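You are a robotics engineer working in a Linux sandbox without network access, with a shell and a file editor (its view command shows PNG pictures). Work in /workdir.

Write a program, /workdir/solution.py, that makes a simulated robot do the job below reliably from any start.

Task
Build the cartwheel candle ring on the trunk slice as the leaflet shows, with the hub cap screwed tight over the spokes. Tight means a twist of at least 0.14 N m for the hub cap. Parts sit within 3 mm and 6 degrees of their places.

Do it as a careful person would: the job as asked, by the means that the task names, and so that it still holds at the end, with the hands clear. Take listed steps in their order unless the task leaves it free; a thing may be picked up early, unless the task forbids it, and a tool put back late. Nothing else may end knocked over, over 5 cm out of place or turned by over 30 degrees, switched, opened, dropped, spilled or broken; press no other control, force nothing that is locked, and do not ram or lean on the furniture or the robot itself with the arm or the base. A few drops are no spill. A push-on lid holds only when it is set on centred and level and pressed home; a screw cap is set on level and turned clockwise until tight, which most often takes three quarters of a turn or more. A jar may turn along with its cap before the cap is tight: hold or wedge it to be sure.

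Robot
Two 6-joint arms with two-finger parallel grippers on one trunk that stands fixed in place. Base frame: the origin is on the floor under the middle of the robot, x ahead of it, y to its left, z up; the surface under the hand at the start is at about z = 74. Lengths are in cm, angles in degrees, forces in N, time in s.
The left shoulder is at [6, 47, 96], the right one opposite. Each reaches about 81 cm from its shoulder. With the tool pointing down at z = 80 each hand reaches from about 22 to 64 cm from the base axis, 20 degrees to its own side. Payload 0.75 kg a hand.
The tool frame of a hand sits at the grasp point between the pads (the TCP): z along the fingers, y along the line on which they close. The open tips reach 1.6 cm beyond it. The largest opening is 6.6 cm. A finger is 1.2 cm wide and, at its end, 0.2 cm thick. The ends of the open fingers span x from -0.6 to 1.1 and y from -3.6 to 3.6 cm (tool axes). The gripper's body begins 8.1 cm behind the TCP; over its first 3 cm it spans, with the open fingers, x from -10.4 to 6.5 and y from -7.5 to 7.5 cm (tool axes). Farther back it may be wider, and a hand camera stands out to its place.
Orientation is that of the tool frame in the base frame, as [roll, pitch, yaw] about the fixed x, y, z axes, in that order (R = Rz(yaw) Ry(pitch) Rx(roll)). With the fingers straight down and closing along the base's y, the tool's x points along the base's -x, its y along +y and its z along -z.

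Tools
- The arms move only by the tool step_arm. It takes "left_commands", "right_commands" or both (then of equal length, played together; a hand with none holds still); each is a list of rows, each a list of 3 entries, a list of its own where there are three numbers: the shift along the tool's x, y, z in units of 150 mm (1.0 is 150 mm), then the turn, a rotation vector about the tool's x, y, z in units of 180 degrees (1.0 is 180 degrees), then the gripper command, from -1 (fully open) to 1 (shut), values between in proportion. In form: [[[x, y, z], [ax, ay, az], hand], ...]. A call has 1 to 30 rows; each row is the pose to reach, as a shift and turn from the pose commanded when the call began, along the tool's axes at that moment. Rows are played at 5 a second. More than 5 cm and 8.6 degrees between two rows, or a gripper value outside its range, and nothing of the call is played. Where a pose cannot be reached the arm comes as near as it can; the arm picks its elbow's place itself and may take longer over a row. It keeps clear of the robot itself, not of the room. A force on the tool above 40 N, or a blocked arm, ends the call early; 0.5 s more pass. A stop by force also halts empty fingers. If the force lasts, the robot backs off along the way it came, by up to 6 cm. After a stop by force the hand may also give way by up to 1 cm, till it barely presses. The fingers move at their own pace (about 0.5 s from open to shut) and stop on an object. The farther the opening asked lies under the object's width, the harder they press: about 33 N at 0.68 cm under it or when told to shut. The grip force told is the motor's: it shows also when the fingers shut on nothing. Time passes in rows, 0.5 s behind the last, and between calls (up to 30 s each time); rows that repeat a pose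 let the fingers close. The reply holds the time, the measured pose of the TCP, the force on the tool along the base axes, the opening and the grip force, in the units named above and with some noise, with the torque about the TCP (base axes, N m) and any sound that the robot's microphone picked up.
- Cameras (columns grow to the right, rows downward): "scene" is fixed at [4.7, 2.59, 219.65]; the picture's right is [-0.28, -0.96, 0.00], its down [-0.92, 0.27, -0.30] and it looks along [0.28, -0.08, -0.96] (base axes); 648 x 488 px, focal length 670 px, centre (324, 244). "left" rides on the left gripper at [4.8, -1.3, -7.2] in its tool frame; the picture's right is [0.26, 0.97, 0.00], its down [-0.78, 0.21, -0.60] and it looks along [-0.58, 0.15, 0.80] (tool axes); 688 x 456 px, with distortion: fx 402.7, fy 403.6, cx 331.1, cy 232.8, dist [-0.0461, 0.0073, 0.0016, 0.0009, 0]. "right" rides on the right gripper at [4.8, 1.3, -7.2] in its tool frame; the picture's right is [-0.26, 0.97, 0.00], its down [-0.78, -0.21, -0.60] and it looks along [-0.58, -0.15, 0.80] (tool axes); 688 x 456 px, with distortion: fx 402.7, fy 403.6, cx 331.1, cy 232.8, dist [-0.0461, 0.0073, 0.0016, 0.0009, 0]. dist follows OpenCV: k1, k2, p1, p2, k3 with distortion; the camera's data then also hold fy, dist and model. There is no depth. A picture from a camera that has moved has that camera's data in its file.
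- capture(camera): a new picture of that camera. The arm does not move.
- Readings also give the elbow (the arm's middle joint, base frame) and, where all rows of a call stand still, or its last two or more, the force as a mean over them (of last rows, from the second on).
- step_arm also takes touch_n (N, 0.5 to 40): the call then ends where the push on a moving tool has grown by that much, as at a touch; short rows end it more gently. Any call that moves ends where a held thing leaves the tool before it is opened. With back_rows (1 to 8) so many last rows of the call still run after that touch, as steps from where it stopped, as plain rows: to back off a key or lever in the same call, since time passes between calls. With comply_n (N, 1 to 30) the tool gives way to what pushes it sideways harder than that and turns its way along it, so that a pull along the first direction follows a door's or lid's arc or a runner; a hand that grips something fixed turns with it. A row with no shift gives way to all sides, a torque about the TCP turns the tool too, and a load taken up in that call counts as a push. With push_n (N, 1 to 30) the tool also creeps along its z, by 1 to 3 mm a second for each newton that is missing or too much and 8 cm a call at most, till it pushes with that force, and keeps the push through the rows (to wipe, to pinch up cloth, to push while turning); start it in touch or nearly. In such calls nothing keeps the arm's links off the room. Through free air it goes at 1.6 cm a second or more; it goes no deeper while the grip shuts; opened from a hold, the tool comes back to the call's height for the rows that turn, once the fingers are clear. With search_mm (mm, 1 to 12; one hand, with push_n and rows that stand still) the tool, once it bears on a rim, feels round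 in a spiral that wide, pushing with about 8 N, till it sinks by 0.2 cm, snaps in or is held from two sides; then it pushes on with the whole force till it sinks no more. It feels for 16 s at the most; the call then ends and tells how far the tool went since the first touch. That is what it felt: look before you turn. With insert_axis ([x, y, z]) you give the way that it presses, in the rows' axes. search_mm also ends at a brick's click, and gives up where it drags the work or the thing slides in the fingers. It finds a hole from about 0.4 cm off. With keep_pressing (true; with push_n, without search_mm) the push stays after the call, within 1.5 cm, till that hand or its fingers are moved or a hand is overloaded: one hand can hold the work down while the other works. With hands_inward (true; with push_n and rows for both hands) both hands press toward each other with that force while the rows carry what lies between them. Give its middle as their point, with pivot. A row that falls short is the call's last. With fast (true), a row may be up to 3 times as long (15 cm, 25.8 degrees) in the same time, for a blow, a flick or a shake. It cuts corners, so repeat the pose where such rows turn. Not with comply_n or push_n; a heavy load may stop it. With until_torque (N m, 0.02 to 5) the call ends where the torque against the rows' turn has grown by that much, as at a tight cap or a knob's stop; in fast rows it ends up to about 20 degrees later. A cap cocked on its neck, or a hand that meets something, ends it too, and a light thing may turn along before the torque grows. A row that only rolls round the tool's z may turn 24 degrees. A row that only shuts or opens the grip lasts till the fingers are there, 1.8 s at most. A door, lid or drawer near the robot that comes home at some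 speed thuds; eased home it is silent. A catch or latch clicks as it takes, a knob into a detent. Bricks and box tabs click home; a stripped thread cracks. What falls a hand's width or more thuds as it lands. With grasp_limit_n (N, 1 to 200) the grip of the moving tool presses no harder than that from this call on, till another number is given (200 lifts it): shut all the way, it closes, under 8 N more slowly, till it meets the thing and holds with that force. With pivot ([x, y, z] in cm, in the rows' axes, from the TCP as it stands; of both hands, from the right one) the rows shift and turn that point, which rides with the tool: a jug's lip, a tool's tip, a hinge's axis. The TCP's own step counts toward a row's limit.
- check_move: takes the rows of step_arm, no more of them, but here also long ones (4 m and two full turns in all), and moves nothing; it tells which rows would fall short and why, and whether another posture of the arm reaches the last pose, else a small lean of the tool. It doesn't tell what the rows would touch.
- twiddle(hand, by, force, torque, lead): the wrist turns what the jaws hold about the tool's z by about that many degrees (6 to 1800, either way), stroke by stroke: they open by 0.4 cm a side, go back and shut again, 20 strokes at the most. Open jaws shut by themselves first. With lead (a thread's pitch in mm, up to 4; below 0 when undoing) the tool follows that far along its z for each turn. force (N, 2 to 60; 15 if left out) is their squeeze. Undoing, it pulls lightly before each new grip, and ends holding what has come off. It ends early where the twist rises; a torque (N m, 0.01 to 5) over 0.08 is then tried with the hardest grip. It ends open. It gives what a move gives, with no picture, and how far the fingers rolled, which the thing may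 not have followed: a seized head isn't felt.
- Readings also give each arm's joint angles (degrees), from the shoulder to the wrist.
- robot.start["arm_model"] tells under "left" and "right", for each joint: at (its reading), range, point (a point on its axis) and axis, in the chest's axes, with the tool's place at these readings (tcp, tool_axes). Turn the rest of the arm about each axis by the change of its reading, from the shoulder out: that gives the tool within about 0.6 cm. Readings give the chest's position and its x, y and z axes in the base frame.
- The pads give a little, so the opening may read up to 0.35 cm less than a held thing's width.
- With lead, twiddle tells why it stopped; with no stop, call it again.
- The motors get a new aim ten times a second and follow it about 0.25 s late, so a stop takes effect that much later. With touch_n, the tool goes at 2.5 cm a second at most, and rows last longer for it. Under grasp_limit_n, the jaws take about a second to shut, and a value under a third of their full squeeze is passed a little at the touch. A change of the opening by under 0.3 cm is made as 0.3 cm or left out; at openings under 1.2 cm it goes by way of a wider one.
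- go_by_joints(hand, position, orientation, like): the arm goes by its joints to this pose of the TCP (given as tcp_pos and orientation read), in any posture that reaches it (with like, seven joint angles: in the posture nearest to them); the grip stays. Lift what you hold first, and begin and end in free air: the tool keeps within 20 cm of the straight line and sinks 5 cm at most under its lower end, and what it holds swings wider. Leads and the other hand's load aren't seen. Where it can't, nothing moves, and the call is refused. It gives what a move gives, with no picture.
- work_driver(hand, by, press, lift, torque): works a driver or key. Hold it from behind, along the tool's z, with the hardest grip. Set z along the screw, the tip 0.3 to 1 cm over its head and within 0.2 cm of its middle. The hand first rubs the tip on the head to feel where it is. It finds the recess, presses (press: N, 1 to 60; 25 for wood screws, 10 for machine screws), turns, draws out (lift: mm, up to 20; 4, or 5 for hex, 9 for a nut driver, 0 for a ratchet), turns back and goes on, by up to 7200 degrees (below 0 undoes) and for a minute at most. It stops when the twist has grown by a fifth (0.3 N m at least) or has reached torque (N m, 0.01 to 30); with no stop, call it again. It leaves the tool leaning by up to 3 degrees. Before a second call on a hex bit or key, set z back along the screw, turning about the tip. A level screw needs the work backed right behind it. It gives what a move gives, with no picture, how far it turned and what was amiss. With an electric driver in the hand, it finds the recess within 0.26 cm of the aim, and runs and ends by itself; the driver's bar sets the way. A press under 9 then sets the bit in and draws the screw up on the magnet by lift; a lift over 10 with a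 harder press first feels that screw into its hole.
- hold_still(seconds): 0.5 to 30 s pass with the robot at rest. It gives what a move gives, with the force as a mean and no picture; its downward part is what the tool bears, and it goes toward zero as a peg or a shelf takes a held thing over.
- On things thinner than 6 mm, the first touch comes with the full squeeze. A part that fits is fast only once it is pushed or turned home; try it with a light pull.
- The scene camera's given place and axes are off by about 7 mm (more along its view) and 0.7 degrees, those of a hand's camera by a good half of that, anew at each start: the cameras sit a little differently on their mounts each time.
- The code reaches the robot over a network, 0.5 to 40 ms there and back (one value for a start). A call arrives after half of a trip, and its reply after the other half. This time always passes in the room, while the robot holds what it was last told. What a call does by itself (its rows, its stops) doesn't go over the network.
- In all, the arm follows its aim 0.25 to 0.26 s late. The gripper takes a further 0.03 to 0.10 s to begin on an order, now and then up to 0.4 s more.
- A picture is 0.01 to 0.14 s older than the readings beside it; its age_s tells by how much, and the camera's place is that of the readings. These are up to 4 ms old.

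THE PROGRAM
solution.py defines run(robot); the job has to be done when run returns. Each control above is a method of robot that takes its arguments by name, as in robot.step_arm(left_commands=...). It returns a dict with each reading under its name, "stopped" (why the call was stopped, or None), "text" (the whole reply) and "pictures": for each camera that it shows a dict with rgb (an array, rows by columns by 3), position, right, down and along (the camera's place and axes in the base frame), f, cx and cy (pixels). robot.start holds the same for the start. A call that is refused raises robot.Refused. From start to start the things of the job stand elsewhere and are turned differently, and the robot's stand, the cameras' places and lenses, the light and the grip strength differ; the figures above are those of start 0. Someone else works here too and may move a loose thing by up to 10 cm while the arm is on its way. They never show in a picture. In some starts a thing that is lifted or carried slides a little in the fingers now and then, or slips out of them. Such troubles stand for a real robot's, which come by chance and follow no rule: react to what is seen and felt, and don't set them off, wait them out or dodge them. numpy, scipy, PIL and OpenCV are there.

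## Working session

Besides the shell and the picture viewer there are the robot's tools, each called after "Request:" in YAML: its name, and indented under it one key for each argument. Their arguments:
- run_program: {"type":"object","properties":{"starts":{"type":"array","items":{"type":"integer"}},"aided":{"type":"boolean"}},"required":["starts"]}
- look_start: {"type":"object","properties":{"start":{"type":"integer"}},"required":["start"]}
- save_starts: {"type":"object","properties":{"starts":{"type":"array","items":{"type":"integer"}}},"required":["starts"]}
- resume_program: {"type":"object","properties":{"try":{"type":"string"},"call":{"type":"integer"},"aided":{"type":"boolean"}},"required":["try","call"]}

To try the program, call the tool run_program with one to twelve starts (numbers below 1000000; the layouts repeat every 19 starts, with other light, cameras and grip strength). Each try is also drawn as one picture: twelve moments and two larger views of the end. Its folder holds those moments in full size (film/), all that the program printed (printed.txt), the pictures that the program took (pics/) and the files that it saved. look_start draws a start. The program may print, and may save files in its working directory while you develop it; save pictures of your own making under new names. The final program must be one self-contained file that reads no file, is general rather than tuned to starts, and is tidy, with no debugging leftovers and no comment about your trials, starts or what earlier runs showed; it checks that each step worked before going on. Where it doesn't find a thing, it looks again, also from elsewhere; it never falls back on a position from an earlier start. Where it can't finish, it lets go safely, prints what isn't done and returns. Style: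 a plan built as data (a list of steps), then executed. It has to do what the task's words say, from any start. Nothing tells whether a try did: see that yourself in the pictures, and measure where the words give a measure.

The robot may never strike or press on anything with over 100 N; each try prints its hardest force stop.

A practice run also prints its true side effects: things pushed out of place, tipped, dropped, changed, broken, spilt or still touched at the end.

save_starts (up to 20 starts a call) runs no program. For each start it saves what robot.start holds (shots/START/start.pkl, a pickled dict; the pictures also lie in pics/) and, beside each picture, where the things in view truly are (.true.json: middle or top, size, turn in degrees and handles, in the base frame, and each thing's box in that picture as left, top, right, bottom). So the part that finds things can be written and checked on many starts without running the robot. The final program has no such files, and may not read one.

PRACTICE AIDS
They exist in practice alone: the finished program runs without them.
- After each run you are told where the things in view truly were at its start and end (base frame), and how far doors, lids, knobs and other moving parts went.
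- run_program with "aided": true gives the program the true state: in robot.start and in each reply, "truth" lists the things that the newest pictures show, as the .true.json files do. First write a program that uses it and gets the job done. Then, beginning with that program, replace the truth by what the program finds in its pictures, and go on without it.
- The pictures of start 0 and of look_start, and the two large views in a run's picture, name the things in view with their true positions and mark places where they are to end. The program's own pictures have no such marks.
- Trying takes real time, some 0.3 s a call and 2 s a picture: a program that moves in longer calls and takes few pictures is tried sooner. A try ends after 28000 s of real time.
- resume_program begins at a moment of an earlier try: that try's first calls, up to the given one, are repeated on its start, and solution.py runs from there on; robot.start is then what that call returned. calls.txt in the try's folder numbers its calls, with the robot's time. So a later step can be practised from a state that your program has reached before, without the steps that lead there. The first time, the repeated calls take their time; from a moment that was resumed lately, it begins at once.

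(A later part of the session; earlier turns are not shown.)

```bash
cd /workdir && cat src/e_bench.py
```

```text
# ---------------------------------------------------------------------------- the bench

PLATFORM_FRONT, PLATFORM_TOP = 19.0, 84.0
LEAST_FIT = {RIM: 0.4, SPOKE: 0.4, CAP: 0.22, CANDLE: 0.35}
LEAST_CLOSE_FIT, LEAST_WHEEL_FIT, LEAST_LOCK, LEAST_FILL = 0.2, 0.23, 0.35, 0.4
SURVEYS = {'left': [(28, 12), (28, 36), (46, 42), (46, 24), (64, 40), (66, 20)],
           'right': [(28, -8), (27, -30), (30, -54), (46, -56), (44, -38), (46, -20), (64, -18), (66, -36), (64, -54)]}
BETWEEN_FINGERS = np.array([0, -0.15, 1])
# Ways in which a held part may have moved: (trust, slide along the pads, tip between them, sideways, twirl).
SLIPS = ((1.0, 0.002, 0.02, 0.002, 0.02), (0.9, 0.02, 6, 0.002, 0.02), (0.85, 0.08, 0.8, 0.06, 0.6),
         (0.72, 0.35, 5, 0.05, 1.5), (0.66, 0.7, 14, 0.05, 5))

# A held part: its pose in the tool's frame, and the camera's clearest line of sight past it.
Load = namedtuple('Load', 'shape pose sight')


class Thing:
    """A loose part: its shape, its pose, how well the best picture showed it, and whether it fell there."""

    def __init__(self, shape, pose, quality=0.0, fallen=False):
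        self.shape, self.pose, self.quality, self.fallen = shape, pose, quality, fallen

    def outline(self):
        return move(self.pose, self.shape.outline())

    def gap(self, points):
        return distance_from([(self.shape, self.pose)], points, 9).min()


class Bench:
    """What is known of the table and the things on it, and the ways to look and move there."""

    def __init__(self, robot):
        self.robot = robot
        self.arms = {side: Arm(robot, side) for side in ('left', 'right')}
        self.calibration = Calibration()
        self.active, self.leaflet = self.arms['left'], None
        self.loose, self.seated = [], {}
        self.green = np.zeros(BENCH.shape[:2], bool)
        self.extent = np.array([[40.0, -55.0], [60.0, 40.0]])  # Corners of what is known to be table.

    @property
    def table(self):
        return self.wheel[2, 3] - SLICE.thickness

    @property
    def wheel(self):
        return self.calibration.wheel()

    def hand(self, arm):
        return self.calibration.hand(arm, arm.joints)

    def things(self):
        return self.loose + [self.leaflet] * bool(self.leaflet)

    def obstacles(self):
        pieces = [(shape, self.wheel @ pose) for shape, pose in Wheel(self.seated.values()).pieces]
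        return pieces + [(thing.shape, thing.pose) for thing in self.things()]

    # Moving

    def room(self, poses, balls, obstacles, floor=0.0):
        """The least gap between balls that ride with the tool, at some poses, and anything else."""
        points = np.array([move(pose, balls[:, :3]) for pose in poses])
        x, y, z = np.moveaxis(points, -1, 0)
        gaps = [distance_from(obstacles, points, 8), z - self.table - floor, y - self.extent[0, 1],
                np.maximum(x - PLATFORM_FRONT, z - PLATFORM_TOP)]
        return (np.minimum.reduce(gaps) - balls[:, 3]).min()

    def balls(self, arm):
        balls = Fingers(max(arm.width, arm.opening)).balls()
        if arm.load:
            points = move(arm.load.pose, arm.load.shape.outline())
            balls = np.vstack([balls, np.c_[points, np.full(len(points), 0.3)]])
        return balls

    def use(self, arm):
        """Makes an arm the working one, with the other out of its way."""
        if self.active is not arm:
            self.park(self.active)
        self.active = arm

    def park(self, arm):
        self.travel(arm, arm.inverse(self.parking(arm)))

    @staticmethod
    def parking(arm):
        return frame(downward(0), (37, 42 * arm.outward, 105))

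    def drive(self, arm, route, **options):
        if not arm.go(route, **options):
            raise Failure(f'the {arm.side} arm was stopped: {arm.stop}')
        if arm.load and arm.width < EMPTY:
            raise Failure(f'the {arm.load.shape.name} has slipped out')

    def ways(self, arm, goal):
        """Routes to joint angles: ever higher ones, then such that turn the wrist out in the open."""
        solve, ends = self.calibration.solver(arm), (self.hand(arm), self.calibration.hand(arm, goal))
        clearing = solve(frame(downward(0), (42, 28 * arm.outward, self.table + 24)))
        for detour, rise in itertools.product((False, True), (0, 2, 4, 6, 8, 10, 12, 15, 18, 22, 27)):
            height = min(end[2, 3] for end in ends) + rise
            first, last = [solve(shift(z=max(height - end[2, 3], 0)) @ end) for end in ends]
            yield [first] + [np.r_[clearing[:5], end[5]] for end in (first, last) if detour] + [last]

    def travel(self, arm, goal):
        """Goes to joint angles on the first route that stays clear of everything, and above the candles."""
        balls, obstacles = self.balls(arm), self.obstacles()
        for way in self.ways(arm, goal):
            poses = [self.calibration.hand(arm, joints) for start, end in zip(way, way[1:])
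                     for joints in np.linspace(start, end, 3 + int(abs(end - start).max() / 3))]
            least = min(1.2, self.room([poses[0], poses[-1]], balls, []) - 0.3)
            if self.room(poses, balls, obstacles, floor=CANDLE.height + 0.5 - least) > least > -1:
                break
        else:
            raise Failure(f'no free way for the {arm.side} arm')
        route = [arm.joints, *way, goal]
        self.drive(arm, [joints for joints, before in zip(route[1:-1], route)
                         if min(abs(joints - before).max(), abs(joints - goal).max()) > 0.5] + [goal])
        if abs(arm.joints - goal).max() > 3:
            arm.jump(arm.aim_for(goal, goal))

    def slide(self, arm, goal, pace=1.0, **options):
        """Moves the tool to a pose along a straight line."""
        solve, start = self.calibration.solver(arm), self.hand(arm)
        step = untwist(inv(start) @ goal)
        parts = np.linspace(0, 1, 2 + int(norm(step[:3]) / 2))[1:]
        self.drive(arm, [solve(start @ twist(part * step)) for part in parts], pace=pace, **options)

    def push_on(self, arm, step, pace):
        """Carries a move on by a step, from the aim and not from the readings: the joints keep their lag."""
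        solve, start = self.calibration.solver(arm), self.hand(arm)
        aim = arm.aim + solve(shift(*step) @ start) - solve(start)
        if not arm.play(arm.rows_between(arm.aim, aim, pace) + [aim]):
            raise Failure(f'the {arm.side} arm was stopped: {arm.stop}')

    def viewpoint(self, arm, target, distance, yaw=None, tilt=10.0, above=11.0):
        """Joint angles at which the camera has a point in clear view, in about the attitude asked."""
        solve, balls, obstacles = self.calibration.solver(arm), self.balls(arm), self.obstacles()
        yaw = bearing(target - arm.shoulder) if yaw is None else yaw
        changes = lattice(np.arange(-180, 180, 15), np.arange(-70, 40, 7), [1, 1.25, 1.55, 1.9])
        costs = abs(changes[:, 0]) / 25 + abs(changes[:, 1]) / 12 + (changes[:, 2] - 1) * 6
        for turn, tip, farther in changes[np.argsort(costs)]:
            axes = downward(yaw + turn, tilt + tip)
            sight = move(inv(arm.fingers), (arm.load.sight if arm.load else BETWEEN_FINGERS) * distance * farther)
            pose = frame(axes, target - axes @ sight)
            if pose[2, 3] > self.table + above and arm.slack(solve(pose)) > 3 \
                    and self.room([pose], balls, obstacles, floor=CANDLE.height - 1) > 2:
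                return solve(pose)
        raise NoViewpoint(f'the {arm.side} arm finds no place to look from')

    def look(self, arm, slips=SLIPS):
        """Takes a picture; a held part is measured in it and then masked out."""
        view = arm.snap()
        if arm.load:
            self.measure_load(arm, view, slips)
            view.hide(arm.load.shape, arm.fingers @ arm.load.pose)
            arm.load = arm.load._replace(sight=view.clearest())
        return view

    def look_at(self, arm, target, distance, **attitude):
        self.use(arm)
        self.travel(arm, self.viewpoint(arm, np.array(target, float), distance, **attitude))
        return self.look(arm)

    # The slice

    def measure_wheel(self, arm, view, strict=False):
        """Calibrates on the wheel and tells whether it was there; unless strict, a glimpse of its top will do."""
        expected, scope = self.calibration.predict(arm, view.joints)
        wheel = Wheel(self.seated.values())
        if len(view.visible_edges(wheel, expected)) < 45:
            top = move(expected, at_heights(np.vstack([circle(radius, 90) for radius in (10, 12, 14)]), 0))
            return not strict and view.share('table', top) < 0.35 * view.share('seen', top) + 0.01
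        fit = view.fit(wheel, expected, 2 * scope + spread(0.1, 0.05, 0.1, 0.4))
        if fit.score < 0.33:
            fit = max(fit, view.fit(wheel, expected, 2 * scope + spread(1.2, 0.1, 0.2, 4)), key=lambda fit: fit.score)
        if fit.score > LEAST_WHEEL_FIT:
            self.calibration.update(arm, view.joints, fit)
        return fit.score > LEAST_WHEEL_FIT

    def find_wheel(self, arm):
        """Searches for the slice, wherever it lies and however it is turned."""
        known = self.wheel[:2, 3] if self.wheel[0, 3] else (46, 0)
        for x, y in (known, (44, 14), (44, -14), (60, 0), (50, 30), (50, -30)):
            with suppress(NoViewpoint):
                view = self.look_at(arm, (x, y, self.table), 42, tilt=5, above=24)
                camera = self.calibration.camera(arm, view.joints)
                self.note_leaflet(view, camera)
                for _, place in view.search(SLICE, camera, self.wheel[2, 3], 0.5)[:1]:
                    if self.lock_wheel(arm, self.look_at(arm, place[:3, 3], 34, tilt=5, above=18)):
                        return
        raise Failure('the trunk slice is not to be seen')

    def lock_wheel(self, arm, view):
        """Fits the wheel in rounds; the last tells apart the turns at which the hub looks the same."""
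        camera, wheel = self.calibration.camera(arm, view.joints), Wheel(self.seated.values())
        for _, place in view.search(SLICE, camera, self.wheel[2, 3], 0.5)[:2]:
            pose = inv(camera) @ frame(self.wheel[:3, :3], place[:3, 3])
            for turns, scope in ((range(-60, 60, 10), spread(1.6, 1.2, 2.5, 5)),
                                 (range(-32, 33, 8), spread(0.6, 0.8, 2, 4)),
                                 (range(0, 360, 60), spread(0.1, 0.1, 0.3, 0.5))):
                fit = max((view.fit(wheel, pose @ frame(rz(turn)), scope) for turn in turns),
                          key=lambda fit: fit.support)
                pose = fit.pose
            if fit.score > LEAST_LOCK:
                self.calibration.unsettle(5, 10, camera @ pose)
                self.calibration.predict(arm, view.joints)
                self.calibration.update(arm, view.joints, fit)
                return True
        return False

    def check_wheel(self, arm):
        """Measures the wheel from above, and searches for it if it has moved."""
        arm.opening = arm.opening if arm.load else OPEN
        if not self.measure_wheel(arm, self.look_at(arm, self.wheel[:3, 3], 24, tilt=5, above=14)):
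            self.find_wheel(arm)

    def calibrate(self, arm):
        """Looks at the slice in several attitudes, and measures the fingers against it."""
        fingers = []
        for turn, tilt, distance in ((0, 0, 32), (55, 10, 26), (25, -20, 24), (-20, 20, 26), (-55, -5, 22), (0, -10, 17)):
            self.use(arm)
            target = self.wheel[:3, 3]
            yaw = bearing(target - arm.shoulder) + turn
            self.travel(arm, self.viewpoint(arm, target, distance, yaw, tilt, above=13))
            view = arm.snap(0)
            fingers.append(view.fit(Fingers(arm.width), inv(arm.mount), spread(0.4, 0.45, 0.35, 0.35)))
            arm.fingers = max(fingers, key=lambda fit: fit.support).pose
            view.mask([move(arm.fingers, hull) for hull in Fingers(arm.width).hulls()], 6)
            if not self.measure_wheel(arm, view):
                self.find_wheel(arm)

    # Loose parts

    def survey(self, arm, turn=0):
        for x, y in SURVEYS[arm.side]:
            with suppress(NoViewpoint):
                target = np.array([x, y, self.table])
                view = self.look_at(arm, target, 36, yaw=bearing(target - arm.shoulder) + turn, tilt=12, above=20)
                self.map_table(view.bench('table', self.calibration.camera(arm, view.joints), self.table) > 0.5)
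                self.take_stock(arm, view)

    def map_table(self, green):
        self.green |= ndimage.binary_opening(green, iterations=3)
        patches = ndimage.label(ndimage.binary_dilation(self.green, iterations=2))[0] * self.green
        top = patches == np.bincount(patches[self.green], minlength=1).argmax()
        xs, ys = BENCH[top.sum(1) > 40, 0, 0], BENCH[0, top.sum(0) > 25, 1]
        if self.green.any() and len(xs) and len(ys):
            self.extent = np.array([np.minimum([40, -55], [xs[0], ys[0]]), np.maximum([60, 40], [xs[-1], ys[-1]])])

    def note_leaflet(self, view, camera):
        """Keeps the sighting of the leaflet that shows the most of its sides."""
        for score, place in view.search(LEAFLET, camera, self.table, 0.72)[:1]:
            fit = view.fit(LEAFLET, inv(camera) @ place, np.diag(np.r_[0.7, 2.5, 0.1, np.radians([0.2, 0.2, 2])] ** 2))
            quality = score + fit.information[1, 1] / (fit.information[1, 1] + 1000) * (fit.score > 0.4)
            if not self.leaflet or quality > self.leaflet.quality:
                self.leaflet = Thing(LEAFLET, levelled(camera @ fit.pose), quality)

    def forget_gone(self, view, camera):
        self.loose = [thing for thing in self.loose
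                      if view.share('table', move(inv(camera) @ thing.pose, thing.shape.core)) < 0.45]

    def take_stock(self, arm, view):
        """Forgets the things whose places a view shows bare, and notes those that it shows."""
        camera = self.calibration.camera(arm, view.joints)
        self.forget_gone(view, camera)
        self.note_leaflet(view, camera)
        for shape, least in LEAST_FIT.items():
            for score, place in view.search(shape, camera, self.table, 0.8):
                fit = view.fit(shape, inv(camera) @ place, spread(0.35, 0.2, 0.15, 2.5))
                if fit.score > least:
                    seen = view.share('seen', move(fit.pose, shape.outline()))
                    quality = score * fit.score * seen ** 2 / (20 + norm(fit.pose[:3, 3]))
                    self.note(Thing(shape, levelled(camera @ fit.pose), quality))

    def note(self, thing):
        """Adds a thing, unless it overlaps the slice or one that was seen better."""
        outline = thing.outline()
        rivals = [other for other in self.loose
                  if min(other.gap(outline), thing.gap(other.outline())) < -0.02
                  or norm(other.pose[:2, 3] - thing.pose[:2, 3]) < 1]
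        on_slice = norm(outline[:, :2] - self.wheel[:2, 3], axis=1).min() < SLICE.radius - 1.5
        if not on_slice and all(other.quality < thing.quality for other in rivals):
            self.loose = [other for other in self.loose if other not in rivals] + [thing]

    def locate_fallen(self, shape, place, sightings):
        """The pose of an unknown part near a place, however it lies, from several (view, camera)."""
        obstacles, corner = self.obstacles(), np.r_[place[:2] - 20, self.table]
        for (view, camera), (kind, pose) in itertools.product(sightings, obstacles):
            if kind is shape:
                view.hide(kind, inv(camera) @ pose)
        cells = corner + CELL * np.moveaxis(np.indices((100, 100, 32)), 0, -1)
        shown, seen = [sum(view.shows(colour, move(inv(camera), cells.reshape(100, -1, 3))) for view, camera in sightings)
                       for colour in (shape.colour, 'seen')]
        density = (shown / np.maximum(seen, 2)).reshape(cells.shape[:3]) ** 2
        density[density > 0] *= distance_from(obstacles, cells[density > 0], 1) > 0
        score, pose = fullest_pose(shape, density, corner)
        if score < LEAST_FILL:
            return None
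        guesses = [pose]
        if lean_of(pose) > 45:  # Either end of a lying candle may be its top.
            guesses = [frame(rz(bearing(end * pose[:, 2])) @ ry(lean_of(end * pose)),
                             move(pose, np.array([0, 0, (1 - end) * shape.height / 2]))) for end in (1, -1)]
        score, pose = max((self.fit_from_all_sides(shape, guess, sightings) for guess in guesses), key=lambda fit: fit[0])
        return pose if score > LEAST_CLOSE_FIT else None

    def fit_from_all_sides(self, shape, pose, sightings):
        """Fits a shape in one picture after another; gives its mean score and its pose."""
        scope, scores = spread(0.4, 0.4, 4, 4), []
        for view, camera in sightings * 2:
            others = [(kind, inv(camera) @ other) for kind, other in self.obstacles()]
            fit = view.fit(shape, inv(camera) @ pose, scope + spread(0.08, 0.08, 0.3, 0.3), others)
            if fit.score > LEAST_CLOSE_FIT:
                pose, scope = camera @ fit.pose, inv(inv(scope) + fit.information / 20)
            scores.append(fit.score)
        return np.mean(scores[len(sightings):]), pose

    def measure_thing(self, arm, view, thing):
        """Refines a thing's pose from close by; fails if it no longer lies where it was seen."""
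        camera = self.calibration.camera(arm, view.joints)
        others = [(shape, inv(camera) @ pose) for shape, pose in self.obstacles() if pose is not thing.pose]
        fit = view.fit(thing.shape, inv(camera) @ thing.pose, spread(0.4, 0.25, 1 if thing.fallen else 0.15, 2), others)
        if fit.score < LEAST_CLOSE_FIT or view.share('table', move(fit.pose, thing.shape.core)) > 0.2:
            self.loose.remove(thing)
            raise Failure(f'the {thing.shape.name} has been moved')
        thing.pose = camera @ fit.pose if thing.fallen else levelled(camera @ fit.pose)

    def measure_load(self, arm, view, slips):
        """Measures how the held part sits in the fingers, trusting a small slip more than a large one."""
        shape, pose, _ = arm.load
        pivot, fits = adjoint(inv(pose) @ shift(*PINCH)), []
        for trust, slide, tip, sideways, twirl in slips:
            twirl = min(twirl, shape.twirl)
            scope = np.diag(np.r_[slide, sideways, slide, np.radians([twirl, tip, twirl])] ** 2)
            fit = view.fit(shape, arm.fingers @ pose, pivot @ scope @ pivot.T)
            fits.append(fit._replace(support=trust * fit.support))
        fit = max(fits, key=lambda fit: fit.support)
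        if fit.score < LEAST_CLOSE_FIT:
            raise Failure(f'the {shape.name} is not to be made out in the fingers')
        arm.load = arm.load._replace(pose=inv(arm.fingers) @ fit.pose)
```

```bash
cd /workdir && cat src/f_planning.py src/z_run.py
```

```text
# ---------------------------------------------------------------------------- grasps

# pose: the tool's, in the part's frame, as the fingers come; held: the same once they have shut.
Grasp = namedtuple('Grasp', 'cost opening pose held')
# width and force: of the grip. entry: how far over its seat the part first meets something.
# thread: how far over it the part rests till it is screwed down. play: how far off it may be and
# still go in. reach: from the shoulder, for an easy seat.
Part = namedtuple('Part', 'shape side width force entry thread play reach turns seats grasps')
Transfer = namedtuple('Transfer', 'cost thing turn grasp')


def grasps(opening, tips, tilts, offsets=(0,), yaws=(0,), skews=(0,), pinch=PINCH):
    """Grasps with the fingertips at the height tips, the most upright ones first."""
    found = []
    for tilt, offset, yaw, skew in lattice(tilts, offsets, yaws, skews):
        height = tips + 0.35 * np.cos(np.radians(tilt)) + 0.5 * abs(np.sin(np.radians(tilt)))
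        pose, held = [frame(downward(yaw + turn, tilt), (offset, 0, height)) @ shift(*-pinch) for turn in (skew, 0)]
        cost = (tilt / 22) ** 2 + 1.2 * abs(offset - offsets[0]) + (3 + abs(skew) / 10 if skew else 0)
        found += [Grasp(cost + 4 * less, opening + abs(skew) / 25 - less, pose, held) for less in (0, 0.8)]
    return sorted(found, key=lambda grasp: grasp.cost)


TILTS = range(-48, 41, 8)
ALL_ROUND = range(0, 360, 15)
CUPS = [frame(rz(90 + 120 * k)) @ shift(CUP_CIRCLE) for k in range(3)]
RIMS = Part(RIM, 'left', 2.97, 200, 1.75, 0, 0.12, 70, (0,), CUPS, grasps(4.8, 2.6, TILTS, yaws=ALL_ROUND))
SPOKES = Part(SPOKE, 'right', 1.2, 200, 1.22, 0, 0.05, 57.5, (0, 180),
              [frame(rz(60 * k)) @ shift(6.79, 0, SLOT_FLOOR) for k in range(6)],
              grasps(3.0, 0.2, TILTS, offsets=(-2.2, -1.6, -0.9), skews=(0, -25, 25, -48, 48)))
HUB_CAP = Part(CAP, 'right', 3.2, 200, 1.25, 0.45, 0.06, 58, ALL_ROUND, [shift(z=WHEEL_HEIGHT)],
               grasps(5.2, 0.75, TILTS, pinch=PINCH * [0, 1, 1]))
CANDLES = Part(CANDLE, 'right', 2.2, 25, 1.8, 0, 0.08, 71, ALL_ROUND, [cup @ shift(z=WHEEL_HEIGHT) for cup in CUPS],
               grasps(4.6, 2.4, range(-56, 9, 8)))
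PARTS = {part.shape: part for part in (RIMS, SPOKES, HUB_CAP, CANDLES)}
STUD_GRASPS = grasps(2.6, WHEEL_HEIGHT + 0.15, range(-56, 17, 8), yaws=ALL_ROUND)


class Planner(Bench):
    """Chooses parts, grasps and places that an arm can reach and where its gripper has room."""

    def arms_for(self, part):
        return sorted(self.arms.values(), key=lambda arm: arm.side != part.side)

    def lying_about(self, part):
        return [thing for thing in self.loose if thing.shape is part.shape]

    def missing(self, part):
        """Whether fewer parts of a kind are known than there are seats left for them."""
        return len(self.lying_about(part)) < len(self.open_seats(part))

    def open_seats(self, part):
        return [k for k in range(len(part.seats)) if (part.shape, k) not in self.seated]

    def seat_poses(self, part):
        return {k: self.wheel @ part.seats[k] for k in self.open_seats(part)}

    def best_hold(self, arm, part, places, tool, opening, upright=False):
        """The cheapest (cost, key, turn) for having the tool at a part in one of some places."""
        solve, holds = self.calibration.solver(arm), []
        for (key, place), turn in itertools.product(places.items(), part.turns):
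            pose = place @ frame(rz(turn)) @ tool
            joints = solve(pose)
            slack = min(arm.slack(joints), arm.slack(solve(shift(z=part.entry + 2) @ pose)))
            if slack > 2 and not (upright and lean_of(pose) < 176):
                holds.append((max(8 - slack, 0) ** 2 / 12 + abs(joints[5]) / 150 + abs(joints[3]) / 60
                              + norm(place[:2, 3] - self.wheel[:2, 3]) / 25, key, turn, pose))
        balls, obstacles = Fingers(opening).balls(), self.obstacles()
        for cost, key, turn, pose in sorted(holds, key=lambda hold: hold[0]):
            others = [piece for piece in obstacles if piece[1] is not places[key]]
            floor = min(places[key][2, 3] - self.table, 0)
            if self.room([pose, pose @ shift(z=-2), pose @ shift(z=-5)], balls, others, floor) > 0.02:
                return cost, key, turn
        return None

    def best_seat(self, arm, part, tool):
        return self.best_hold(arm, part, self.seat_poses(part), tool, part.width + 1, upright=part is HUB_CAP)

    def best_transfer(self, arm, part, things, destination):
        """The best way to take one of some things so that destination(tool) finds a hold for it."""
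        best = None
        for grasp in part.grasps:
            if best and grasp.cost + 1 > best.cost:
                break
            end = destination(grasp.held)
            start = end and self.best_hold(arm, part, {thing: thing.pose for thing in things}, grasp.pose, grasp.opening)
            if start and (not best or grasp.cost + start[0] + end[0] < best.cost):
                best = Transfer(grasp.cost + start[0] + end[0], start[1], start[2], grasp)
        return best

    def free_spots(self, part, apart=None, lane=()):
        """Poses on the bare table, handy for a part's arm and off the slice's lane; the best first."""
        shoulder, outline, spots = self.arms[part.side].shoulder[:2], part.shape.outline()[::3], []
        others = [(thing.shape, thing.pose) for thing in self.things() if thing is not apart]
        others += [(SLICE, shift(*place, self.table + 9)) for place in (self.wheel[:2, 3], *lane)]
        low, high = self.extent + [[3, 9], [-3, -3]]
        for place in lattice(np.arange(low[0], high[0], 3.5), np.arange(low[1], high[1], 3.5)):
            reach = norm(place - shoulder)
            for turn in part.shape.turns[::9] if 32 < reach < 60 else ():
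                pose = frame(rz(bearing(place - shoulder) + turn), (*place, self.table))
                points = move(pose, outline)
                gap = distance_from(others, points, 9).min()
                if gap > 2 and (low < points[:, :2]).all() and (points[:, :2] < high).all():
                    spots.append((abs(reach - 46) / 4 - gap, pose))
        return [pose for _, pose in sorted(spots, key=lambda spot: spot[0])]

    def stud_hold(self, arm, goal):
        """A grasp of the stud for pulling the slice to a place, best with a pad squarely behind it."""
        solve, obstacles = self.calibration.solver(arm), self.obstacles()
        way, holds = shift(*goal - self.wheel[:2, 3]), []
        for grasp in STUD_GRASPS:
            ends = [solve(offset @ self.wheel @ grasp.pose) for offset in (np.eye(4), shift(z=2), way)]
            slack = min(map(arm.slack, ends))
            if slack > 0.5:
                along_pads = np.cross(way[:3, 3], (self.wheel @ grasp.pose)[:3, 1])[2] / (norm(way[:3, 3]) + 1e-6)
                holds.append((grasp.cost + max(8 - slack, 0) ** 2 / 12 + abs(ends[0][5]) / 150
                              + 7 * along_pads ** 2, grasp))
        for _, grasp in sorted(holds, key=lambda hold: hold[0]):
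            if self.room([self.wheel @ grasp.pose], Fingers(grasp.opening).balls(), obstacles) > 0.02:
                return grasp
        return None

    def lane(self, goal):
        return np.linspace(self.wheel[:2, 3], goal, 6)

    def in_the_way(self, goal):
        """The things that the slice would touch on its way to a place, or come too near to grasp."""
        lane = self.lane(goal)
        gaps = [norm(thing.outline()[:, None, :2] - lane, axis=2).min(0) - SLICE.radius for thing in self.loose]
        return [thing for thing, gap in zip(self.loose, gaps) if gap.min() < min(gap[0] - 0.2, 2.8)]

    def hindrances(self, part, things):
        """The loose things without one of which some arm could grasp one of the things."""
        places, loose, found = {thing: thing.pose for thing in things}, self.loose, []
        for other in loose:
            if other not in things and min(other.gap(thing.outline()) for thing in things) < 9:
                self.loose = [thing for thing in loose if thing is not other]
                if any(self.best_hold(arm, part, places, grasp.pose, grasp.opening)
                       for arm in self.arms.values() for grasp in part.grasps):
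                    found.append(other)
        self.loose = loose
        return found

    def beyond_reach(self, part, step=(0, 0)):
        """How much too far from its arm a part's farthest seat would be if the slice made a step."""
        seats = list(self.seat_poses(part).values()) if part in (RIMS, CANDLES) else [self.wheel]
        return max(norm(seat[:2, 3] + step - self.arms[part.side].shoulder[:2]) for seat in seats) - part.reach

    def best_pull(self, part, fixed):
        """The arm, and the place, clear of some fixed things, for pulling the slice into a part's reach."""
        here, shoulder = self.wheel[:2, 3], self.arms[part.side].shoulder[:2]
        nearest = min(here[0], max(self.extent[0, 0] + 12, PLATFORM_FRONT + SLICE.radius + 1))
        pulls = []
        for step in lattice(np.arange(-20, 0.1), np.arange(-20, 20.1)):
            gain = norm(here - shoulder) - norm(here + step - shoulder)
            if here[0] + step[0] >= nearest and gain > 1.5:
                blockers = self.in_the_way(here + step)
                cost = 3 * max(self.beyond_reach(part, step) + 1.5, 0) + 2 * norm(step) - gain + 4 * len(blockers)
                pulls += [(cost, here + step)] * fixed.isdisjoint(blockers)
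        for arm in self.arms_for(part):
            if self.stud_hold(arm, here):
                for _, goal in sorted(pulls, key=lambda pull: pull[0]):
                    if unit(goal - here) @ unit(arm.shoulder[:2] - here) > 0.7 and self.stud_hold(arm, goal):
                        return arm, goal
        raise Failure(f'the slice cannot be brought within reach for a {part.shape.name}')




# ---------------------------------------------------------------------------- the plan

Step = namedtuple('Step', 'title action arguments')
ATTEMPTS = 10


def fitting(part):
    return [Step(f'fit {part.shape.name} {count} of {len(part.seats)}', Builder.fit, (part, count))
            for count in range(1, len(part.seats) + 1)]


PLAN = [Step('find the trunk slice', Builder.prepare, ()),
        Step('find the parts', Builder.find_parts, ()),
        *fitting(RIMS),
        *fitting(SPOKES),
        *fitting(HUB_CAP),
        Step('tighten the hub cap', Builder.tighten, ()),
        *fitting(CANDLES),
        Step('check the candles', Builder.finish, ())]


def carry_out(builder, step):
    """Tries a step till it works, putting things in order after each failure; tells whether it did."""
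    for attempt in range(ATTEMPTS):
        try:
            if attempt:
                builder.recover()
            step.action(builder, *step.arguments)
            return True
        except Failure as failure:
            print(f'{step.title}: {failure}')
            if isinstance(failure, Hopeless):
                break
    return False


def execute(builder, plan):
    for index, step in enumerate(plan):
        if not carry_out(builder, step):
            builder.give_up()
            print('not done:', ', '.join(step.title for step in plan[index:]))
            return
    print('the candle ring is built')


def run(robot):
    execute(Builder(robot), PLAN)
```

```bash
cd /workdir && cat src/g_handling.py
```

```text
# ---------------------------------------------------------------------------- handling

# Sideways offsets, in units of a part's play, for one try at a seat after another.
DITHER = np.array([[0, 0], [0, 0], [0, 1], [0, -1], [1.5, 0], [-1.5, 0], [1, 2], [-1, -2], [-1, 2], [1, -2]])
# The hub cap: the opening, the grip and half the wrist's stroke for running it down; two twists in N m.
KNOB_OPENING, KNOB_GRIP, STROKE, SNUG, TIGHT = 5.0, 22, 160, 0.12, 0.2


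class Builder(Planner):
    """Takes parts up, sets them down and fits them, and pulls the slice to where it is needed."""

    def __init__(self, robot):
        super().__init__(robot)
        self.handled = None  # The kind of part last handled, and where to look for it if it goes astray.

    def pick(self, arm, part, transfer):
        _, thing, turn, grasp = transfer
        self.use(arm)
        arm.opening, self.handled = grasp.opening, (part, thing.pose[:3, 3])
        view = self.look_at(arm, thing.pose[:3, 3], 25, yaw=yaw_of(thing.pose @ frame(rz(turn)) @ grasp.pose), tilt=5)
        thing.quality /= 2
        self.take_stock(arm, view)
        thing = self.identify(thing)
        over = thing.pose @ frame(rz(turn)) @ grasp.pose @ shift(x=0.8)
        rise = thing.outline()[:, 2].max() + 1.2 - move(over, PINCH)[2]
        self.travel(arm, self.calibration.solver(arm)(over @ shift(z=rise / over[2, 2] - 0.5)))
        self.measure_thing(arm, arm.snap(), thing)
        place = thing.pose @ frame(rz(turn))
        self.slide(arm, place @ grasp.pose)
        self.settle(arm, place @ grasp.pose, 0.12)
        self.loose.remove(thing)
        gap = untwist(inv(place @ grasp.pose) @ self.hand(arm)) * [1, 0, 1, 0, 1, 0]
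        arm.grip(0.0, grasp_limit_n=part.force)
        if not self.holds(arm, part):
            raise Failure(f'the {part.shape.name} is not in the fingers')
        arm.load = Load(part.shape, inv(grasp.held @ twist(gap)), BETWEEN_FINGERS)
        self.slide(arm, shift(z=2.5) @ self.hand(arm))
        self.look(arm, SLIPS[2:])

    @staticmethod
    def twist_off(part, change):
        """By how much a change of pose turns a part, beyond the turns that leave it the same."""
        return 0 if part.turns is ALL_ROUND else wrap(bearing(change[:, 0]), 360 / len(part.turns))

    def identify(self, thing):
        """The present record of a thing, turned like the earlier one; fails if it lies elsewhere."""
        for other in self.lying_about(PARTS[thing.shape]):
            change = inv(thing.pose) @ other.pose
            rest = self.twist_off(PARTS[thing.shape], change)
            if norm(change[:2, 3]) < 1.5 and abs(rest) < 6:
                other.pose = other.pose @ frame(rz(rest - bearing(change[:, 0])))
                return other
        raise Failure(f'the {thing.shape.name} lies elsewhere now')

    @staticmethod
    def holds(arm, part):
        return -0.6 < arm.width - part.width < 0.45

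    def settle(self, arm, goal, tolerance, tries=3):
        """Repeats a move till the readings agree with it."""
        for _ in range(tries):
            gap = untwist(inv(goal) @ self.hand(arm))
            if norm(gap[:3]) < tolerance and norm(gap[3:]) < tolerance / 8:
                return
            self.slide(arm, goal)

    def release(self, arm, width):
        """Eases the arm, opens the fingers and draws them off along their own length."""
        self.drive(arm, [arm.joints])
        arm.load = None
        arm.grip(width + 1)
        self.slide(arm, shift(z=1) @ self.hand(arm) @ shift(z=-4.5), pace=1.5)

    def set_down(self, arm, spots=None):
        """Stands the held part on the first of some spots that is free and in reach, or lets go just over it."""
        part = PARTS[arm.load.shape]
        for drop, spot in itertools.product((0, 0.4, 1, 2, 4), spots or self.free_spots(part)):
            hold = self.best_hold(arm, part, {0: shift(z=drop) @ spot}, inv(arm.load.pose), part.width + 1)
            thing = Thing(part.shape, spot @ frame(rz(hold[2])) if hold else spot)
            if not hold or any(other.gap(thing.outline()) < 1.5 for other in self.loose):
                continue
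            self.travel(arm, self.calibration.solver(arm)(shift(z=CANDLE.height + 2) @ thing.pose @ inv(arm.load.pose)))
            with suppress(Failure):
                self.look(arm)
            for height in (0.8, -0.3):
                self.slide(arm, shift(z=drop + height) @ thing.pose @ inv(arm.load.pose), pace=height + 0.8)
            self.handled = part, spot[:3, 3]
            self.release(arm, part.width)
            self.loose.append(thing)
            self.take_stock(arm, self.look_at(arm, spot[:3, 3], 26))
            return
        raise Failure(f'there is no spot for the {part.shape.name}')

    def move_to(self, part, things, spots):
        """Moves one of some things to one of some spots, with whichever arm can; tells whether one could."""
        for arm in self.arms_for(part):
            transfer = self.best_transfer(arm, part, things, lambda tool: self.best_hold(
                arm, part, dict(enumerate(spots[:200 // len(part.turns)])), tool, part.width + 1))
            if transfer:
                self.pick(arm, part, transfer)
                self.set_down(arm, spots)
                return True
        return False

    def take_for_seat(self, part, things, dearest=np.inf):
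        """Picks up one of some things in such a way that it can go into a seat; tells whether it could."""
        arm = self.arms[part.side]
        transfer = self.best_transfer(arm, part, things, lambda tool: self.best_seat(arm, part, tool))
        if transfer and transfer.cost < dearest:
            self.pick(arm, part, transfer)
            return True
        return False

    def move_aside(self, things, lane=()):
        return any(self.move_to(PARTS[thing.shape], [thing], self.free_spots(PARTS[thing.shape], thing, lane))
                   for thing in sorted(things, key=lambda thing: -thing.shape.height))

    def pull_slice(self, part, fixed=frozenset()):
        """Pulls the slice a stride nearer to a part's arm, or first uses up or moves what lies in the way."""
        arm, goal = self.best_pull(part, fixed)
        blockers, lane = self.in_the_way(goal), self.lane(goal)
        if blockers:
            if not (self.take_for_seat(part, [thing for thing in blockers if thing.shape is part.shape], dearest=6)
                    or self.move_aside(blockers, lane)
                    or self.move_aside(self.hindrances(PARTS[blockers[0].shape], blockers[:1]), lane)):
                self.pull_slice(part, fixed.union(blockers))
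            return
        grasp = self.stud_hold(arm, goal)
        self.use(arm)
        arm.opening = grasp.opening
        self.travel(arm, self.calibration.solver(arm)(self.wheel @ grasp.pose @ shift(z=-5)))
        before = self.wheel[:2, 3]
        if not self.measure_wheel(arm, arm.snap()) or norm(self.wheel[:2, 3] - before) > 1:
            raise Failure('the slice has been moved')
        self.slide(arm, self.wheel @ grasp.pose)
        self.settle(arm, self.wheel @ grasp.pose, 0.1)
        arm.grip(0.0, grasp_limit_n=200)
        self.haul(arm, goal - self.wheel[:2, 3])
        self.release(arm, 1.4)
        self.check_wheel(arm)

    def haul(self, arm, way):
        """Drags the slice by its stud, no farther at a time than the stud can creep between the pads.

        The aim runs ahead by as much as the arm gives under the drag, which is most across its reach.
        """
        start, direction = self.hand(arm), unit(way)
        radial = unit(start[:2, 3] - arm.shoulder[:2])
        stride = min(norm(way), 2.6 / max(abs(direction @ [-start[1, 1], start[0, 1]]), 0.35))
        lead = 6 * direction - 5 * (direction @ radial) * radial
        with suppress(Failure):
            self.slide(arm, shift(*stride * direction + lead, -0.5) @ start)
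        moved = (self.hand(arm) - start)[:2, 3] if arm.width > EMPTY else stride * direction / 2
        self.calibration.unsettle(1, 4, shift(*moved) @ self.wheel)

    def misfit(self, arm, seat):
        """How far each foot of the held part lies off its place in a seat, in the seat's frame."""
        feet = arm.load.shape.feet
        return move(inv(self.wheel @ seat) @ self.hand(arm) @ arm.load.pose, feet) - feet

    def inspect(self, arm, part, seat, strict=False):
        """Measures the held part and the wheel; where the wheel hardly shows, it is checked from above."""
        if not self.measure_wheel(arm, self.look(arm), strict):
            joints, before = arm.joints, self.wheel
            self.check_wheel(arm)
            if norm((self.wheel - before)[:2, 3]) > 0.6:
                return False
            self.travel(arm, joints)
        if arm.slack(self.calibration.solver(arm)(self.over_seat(arm, seat, 0, 0, part.entry))) < 0.5:
            raise Failure(f'the {part.shape.name} has slipped too far to reach its seat')
        return True

    def over_seat(self, arm, seat, *offset):
        return self.wheel @ seat @ shift(*offset) @ inv(arm.load.pose)

    def lower(self, arm, part, seat, offset):
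        """Aims the held part at a seat and presses it down; tells whether it went in."""
        def height():
            return self.misfit(arm, seat)[:, 2].max()

        for leeway in (1.5, 2, 3):
            self.slide(arm, self.over_seat(arm, seat, *offset, part.entry + 0.4), pace=0.2)
            miss = self.misfit(arm, seat)[:, :2] - offset
            if abs(miss).max() < leeway * part.play or leeway == 3:
                break
            self.slide(arm, self.over_seat(arm, seat, *offset, part.entry + 1.2))
        self.push_on(arm, (self.wheel @ seat)[:3, :3] @ [*-miss.mean(0) / 2, part.entry - 0.55 - height()], 0.2)
        with suppress(Failure):
            self.look(arm)
        if height() > part.entry - 0.2:
            return False
        for _ in range(2):
            self.push_on(arm, (0, 0, -0.25 - height()), 0.4)
            if height() < 0.25 or part is HUB_CAP:
                return True
        with suppress(Failure):
            self.look(arm)
        return height() < 0.4 * part.entry

    def insert(self, arm, part, seat):
        """Brings the held part into a seat, aiming anew where it lands on the edge; False if the slice has moved."""
        self.travel(arm, self.calibration.solver(arm)(self.over_seat(arm, seat, 0, 0, part.entry + 1.8)))
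        if not self.inspect(arm, part, seat, strict=True):
            return False
        for offset in DITHER * part.play:
            self.slide(arm, self.over_seat(arm, seat, *offset, part.entry + 1.1))
            if not self.inspect(arm, part, seat):
                return False
            if self.lower(arm, part, seat, offset):
                return True
        raise Failure(f'the {part.shape.name} does not go into its seat')

    def take_knob(self, arm, height, force):
        """Grips the cap's knob with the wrist turned far back and the axis of its roll on the stud."""
        def over(height, roll):
            spindle = self.wheel @ frame(downward(0), (0, 0, WHEEL_HEIGHT + height))
            return np.r_[self.calibration.solver(arm)(spindle @ inv(self.calibration.spindle(arm)))[:5], roll]

        if norm((self.hand(arm) - self.wheel)[:3, 3]) > 7:
            arm.opening = KNOB_OPENING
            self.travel(arm, over(6, -STROKE))
        else:
            self.drive(arm, [arm.joints])
            arm.grip(KNOB_OPENING)
            self.drive(arm, [over(3.9, arm.joints[5])])
            arm.roll(-STROKE, 22)
        view, before = arm.snap(), self.wheel
        view.hide(CAP, inv(self.calibration.camera(arm, view.joints)) @ self.wheel @ self.seated[CAP, 0][1])
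        if not self.measure_wheel(arm, view) or norm((self.wheel - before)[:2, 3]) > 1:
            raise Failure('the slice has been moved')
        self.drive(arm, [over(height, -STROKE)], pace=0.4)
        arm.grip(0.0, grasp_limit_n=force)
        if not self.holds(arm, HUB_CAP):
            raise Failure('the knob of the hub cap is not in the fingers')

    def is_seated(self, arm, shape, seat):
        """Whether a look from one side or another shows a part in a seat."""
        arm.opening = OPEN
        others = [(kind, pose) for kind, pose in Wheel(self.seated.values()).pieces if norm((pose - seat)[:3, 3]) > 1]
        for turn in (0, -60, 60):
            target = move(self.wheel @ seat, np.array([0, 0, shape.height / 2]))
            view = self.look_at(arm, target, 19, yaw=yaw_of(self.hand(arm)) + turn, tilt=5)
            if not self.measure_wheel(arm, view):
                self.check_wheel(arm)
                continue
            wheel = inv(self.calibration.camera(arm, view.joints)) @ self.wheel
            fit = view.fit(shape, wheel @ seat, spread(0.1, 0.2, 1.5, 1), [(kind, wheel @ pose) for kind, pose in others])
            gap = untwist(inv(wheel @ seat) @ fit.pose)
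            if view.filled(shape, wheel @ seat) and fit.score > LEAST_CLOSE_FIT \
                    and norm(gap[:3]) < shape.doubt and np.degrees(norm(gap[3:5])) < 4:
                return True
        return False

    def make_handy(self, part, things):
        """Moves a thing to where it can be taken with a grasp that suits a seat; tells whether it could."""
        arm = self.arms[part.side]
        grasp = next((grasp for grasp in part.grasps if self.best_seat(arm, part, grasp.held)), None)
        if not grasp:
            return False
        spots = (spot for spot in self.free_spots(part, things[0] if len(things) == 1 else None)
                 if self.best_hold(arm, part, {0: spot}, grasp.held, grasp.opening))
        return self.move_to(part, things, list(itertools.islice(spots, 100)))

    def hunt(self, arm, part, place):
        """Looks from three sides for a part that has gone astray near a place, even into a seat."""
        target, sightings = np.r_[place[:2], self.table + 3], []
        arm.opening = OPEN
        for turn in (0, -75, 75):
            with suppress(NoViewpoint):
                view = self.look_at(arm, target, 30, yaw=bearing(target - arm.shoulder) + turn, tilt=-5, above=16)
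                self.measure_wheel(arm, view)
                self.take_stock(arm, view)
                sightings.append((view, self.calibration.camera(arm, view.joints)))
        for view, camera in sightings:
            self.forget_gone(view, camera)
        for index in self.open_seats(part):
            seat = part.seats[index] @ shift(z=part.thread)
            if any(view.filled(part.shape, inv(camera) @ self.wheel @ seat) for view, camera in sightings) \
                    and self.is_seated(arm, part.shape, seat):
                self.seated[part.shape, index] = part.shape, seat
        pose = self.locate_fallen(part.shape, target, sightings) if self.missing(part) and sightings else None
        if pose is not None:
            self.loose.append(Thing(part.shape, pose, np.inf, fallen=True))

    def seek(self, part):
        """Looks for a part all over the table, and then for a fallen one on the wheel and elsewhere."""
        arms, count = self.arms_for(part), len(self.seated)
        searches = [(self.survey, arms[0], 40), (self.hunt, arms[0], part, self.wheel[:3, 3]), (self.survey, arms[1], 40)]
        searches += [(self.hunt, arm, part, spot) for arm in arms for spot in SURVEYS[arm.side]]
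        for search, *arguments in searches:
            search(*arguments)
            if self.lying_about(part) or len(self.seated) > count:
                return
        raise Hopeless(f'no {part.shape.name} is to be found')

    def fetch(self, part):
        """Takes up a part so that it can go into a seat, or else does one thing to that end."""
        things, fallen = self.lying_about(part), [thing for thing in self.loose if thing.fallen]
        if fallen and (self.take_for_seat(part, [thing for thing in fallen if thing in things]) or self.move_aside(fallen)):
            return
        if not things:
            self.seek(part)
        elif self.beyond_reach(part) > 0:
            if not (part is RIMS and len(things) > 1 and self.take_for_seat(part, things, dearest=6)):
                self.pull_slice(part)
        elif not (self.take_for_seat(part, things) or self.make_handy(part, things)
                  or self.move_aside(self.hindrances(part, things))):
            self.pull_slice(part)

    def advance(self, part):
        """Does the next thing toward having one more part of a kind in its seat."""
        arm = self.active
        if not arm.load:
            return self.fetch(part)
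        hold = self.best_seat(arm, part, inv(arm.load.pose))
        if not hold:
            return self.set_down(arm)
        _, index, turn = hold
        seat = part.seats[index] @ frame(rz(turn))
        if not self.insert(arm, part, seat):
            return
        self.handled = part, (self.wheel @ seat)[:3, 3]
        self.release(arm, part.width)
        seat = seat @ shift(z=part.thread)
        if not self.is_seated(arm, part.shape, seat):
            raise Failure(f'the {part.shape.name} does not sit right')
        self.seated[part.shape, index] = part.shape, seat

    def clear_hand(self):
        """Brings the working hand up clear, and stands a part that it still holds on the table."""
        arm = self.active
        if arm.load and arm.width < EMPTY:
            self.handled, arm.load = (PARTS[arm.load.shape], self.hand(arm)[:3, 3]), None
        if not arm.load:
            arm.grip(max(arm.width + 1, 3))
        if self.hand(arm)[2, 3] < self.table + 14:
            self.slide(arm, shift(z=3) @ self.hand(arm) @ shift(z=-2))
        if arm.load:
            with suppress(Failure):
                self.check_wheel(arm)
            self.set_down(arm)

    def recover(self):
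        self.clear_hand()
        if self.wheel[0, 3]:
            self.check_wheel(self.active)
        if self.handled and self.missing(self.handled[0]):
            self.hunt(self.active, *self.handled)

    def give_up(self):
        """Lets go and draws the arm clear; what cannot be set down properly is lowered till it touches."""
        arm = self.active
        with suppress(Failure):
            self.clear_hand()
        if arm.load:
            with suppress(Failure):
                self.slide(arm, shift(z=self.table - self.hand(arm)[2, 3]) @ self.hand(arm), touch_n=10)
            with suppress(Failure):
                self.release(arm, arm.width)
        with suppress(Failure):
            self.park(arm)

    # The steps of the plan

    def prepare(self):
        for side in ('right', 'left'):
            self.arms[side].jump(self.arms[side].inverse(self.parking(self.arms[side])))
        self.find_wheel(self.arms['left'])
        for side in ('left', 'right'):
            self.calibrate(self.arms[side])

    def find_parts(self):
        for side in ('right', 'left'):
            self.survey(self.arms[side])

    def fit(self, part, count):
        """Goes on till so many parts of a kind sit in their seats."""
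        for _ in range(24):
            if len(part.seats) - len(self.open_seats(part)) >= count:
                return
            self.advance(part)
        raise Hopeless(f'no {part.shape.name} can be brought to its seat')

    def tighten(self):
        """Turns the cap down stroke by stroke, till it is snug and then resists a slow turn as well."""
        arm, snug = self.arms[HUB_CAP.side], False
        self.use(arm)
        for _ in range(12):
            self.take_knob(arm, *((2.6, 200) if snug else (3.05, KNOB_GRIP)))
            if not snug:
                snug = not arm.roll(STROKE, 12, until_torque=SNUG)
            elif arm.roll(40 - STROKE, 1.5, until_torque=TIGHT):
                snug = False
            elif self.holds(arm, HUB_CAP):
                self.release(arm, HUB_CAP.width)
                if self.is_seated(arm, CAP, HUB_CAP.seats[0]):
                    self.seated[CAP, 0] = CAP, HUB_CAP.seats[0]
                    return
        raise Failure('the hub cap does not get tight on its seat')

    def finish(self):
        """Looks once more at the candles, which alone are not held down, and draws the hand clear."""
        for key in [key for key in self.seated if key[0] is CANDLE]:
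            if not self.is_seated(self.active, *self.seated[key]):
                del self.seated[key]
        self.fit(CANDLES, len(CANDLES.seats))
        self.park(self.active)
```

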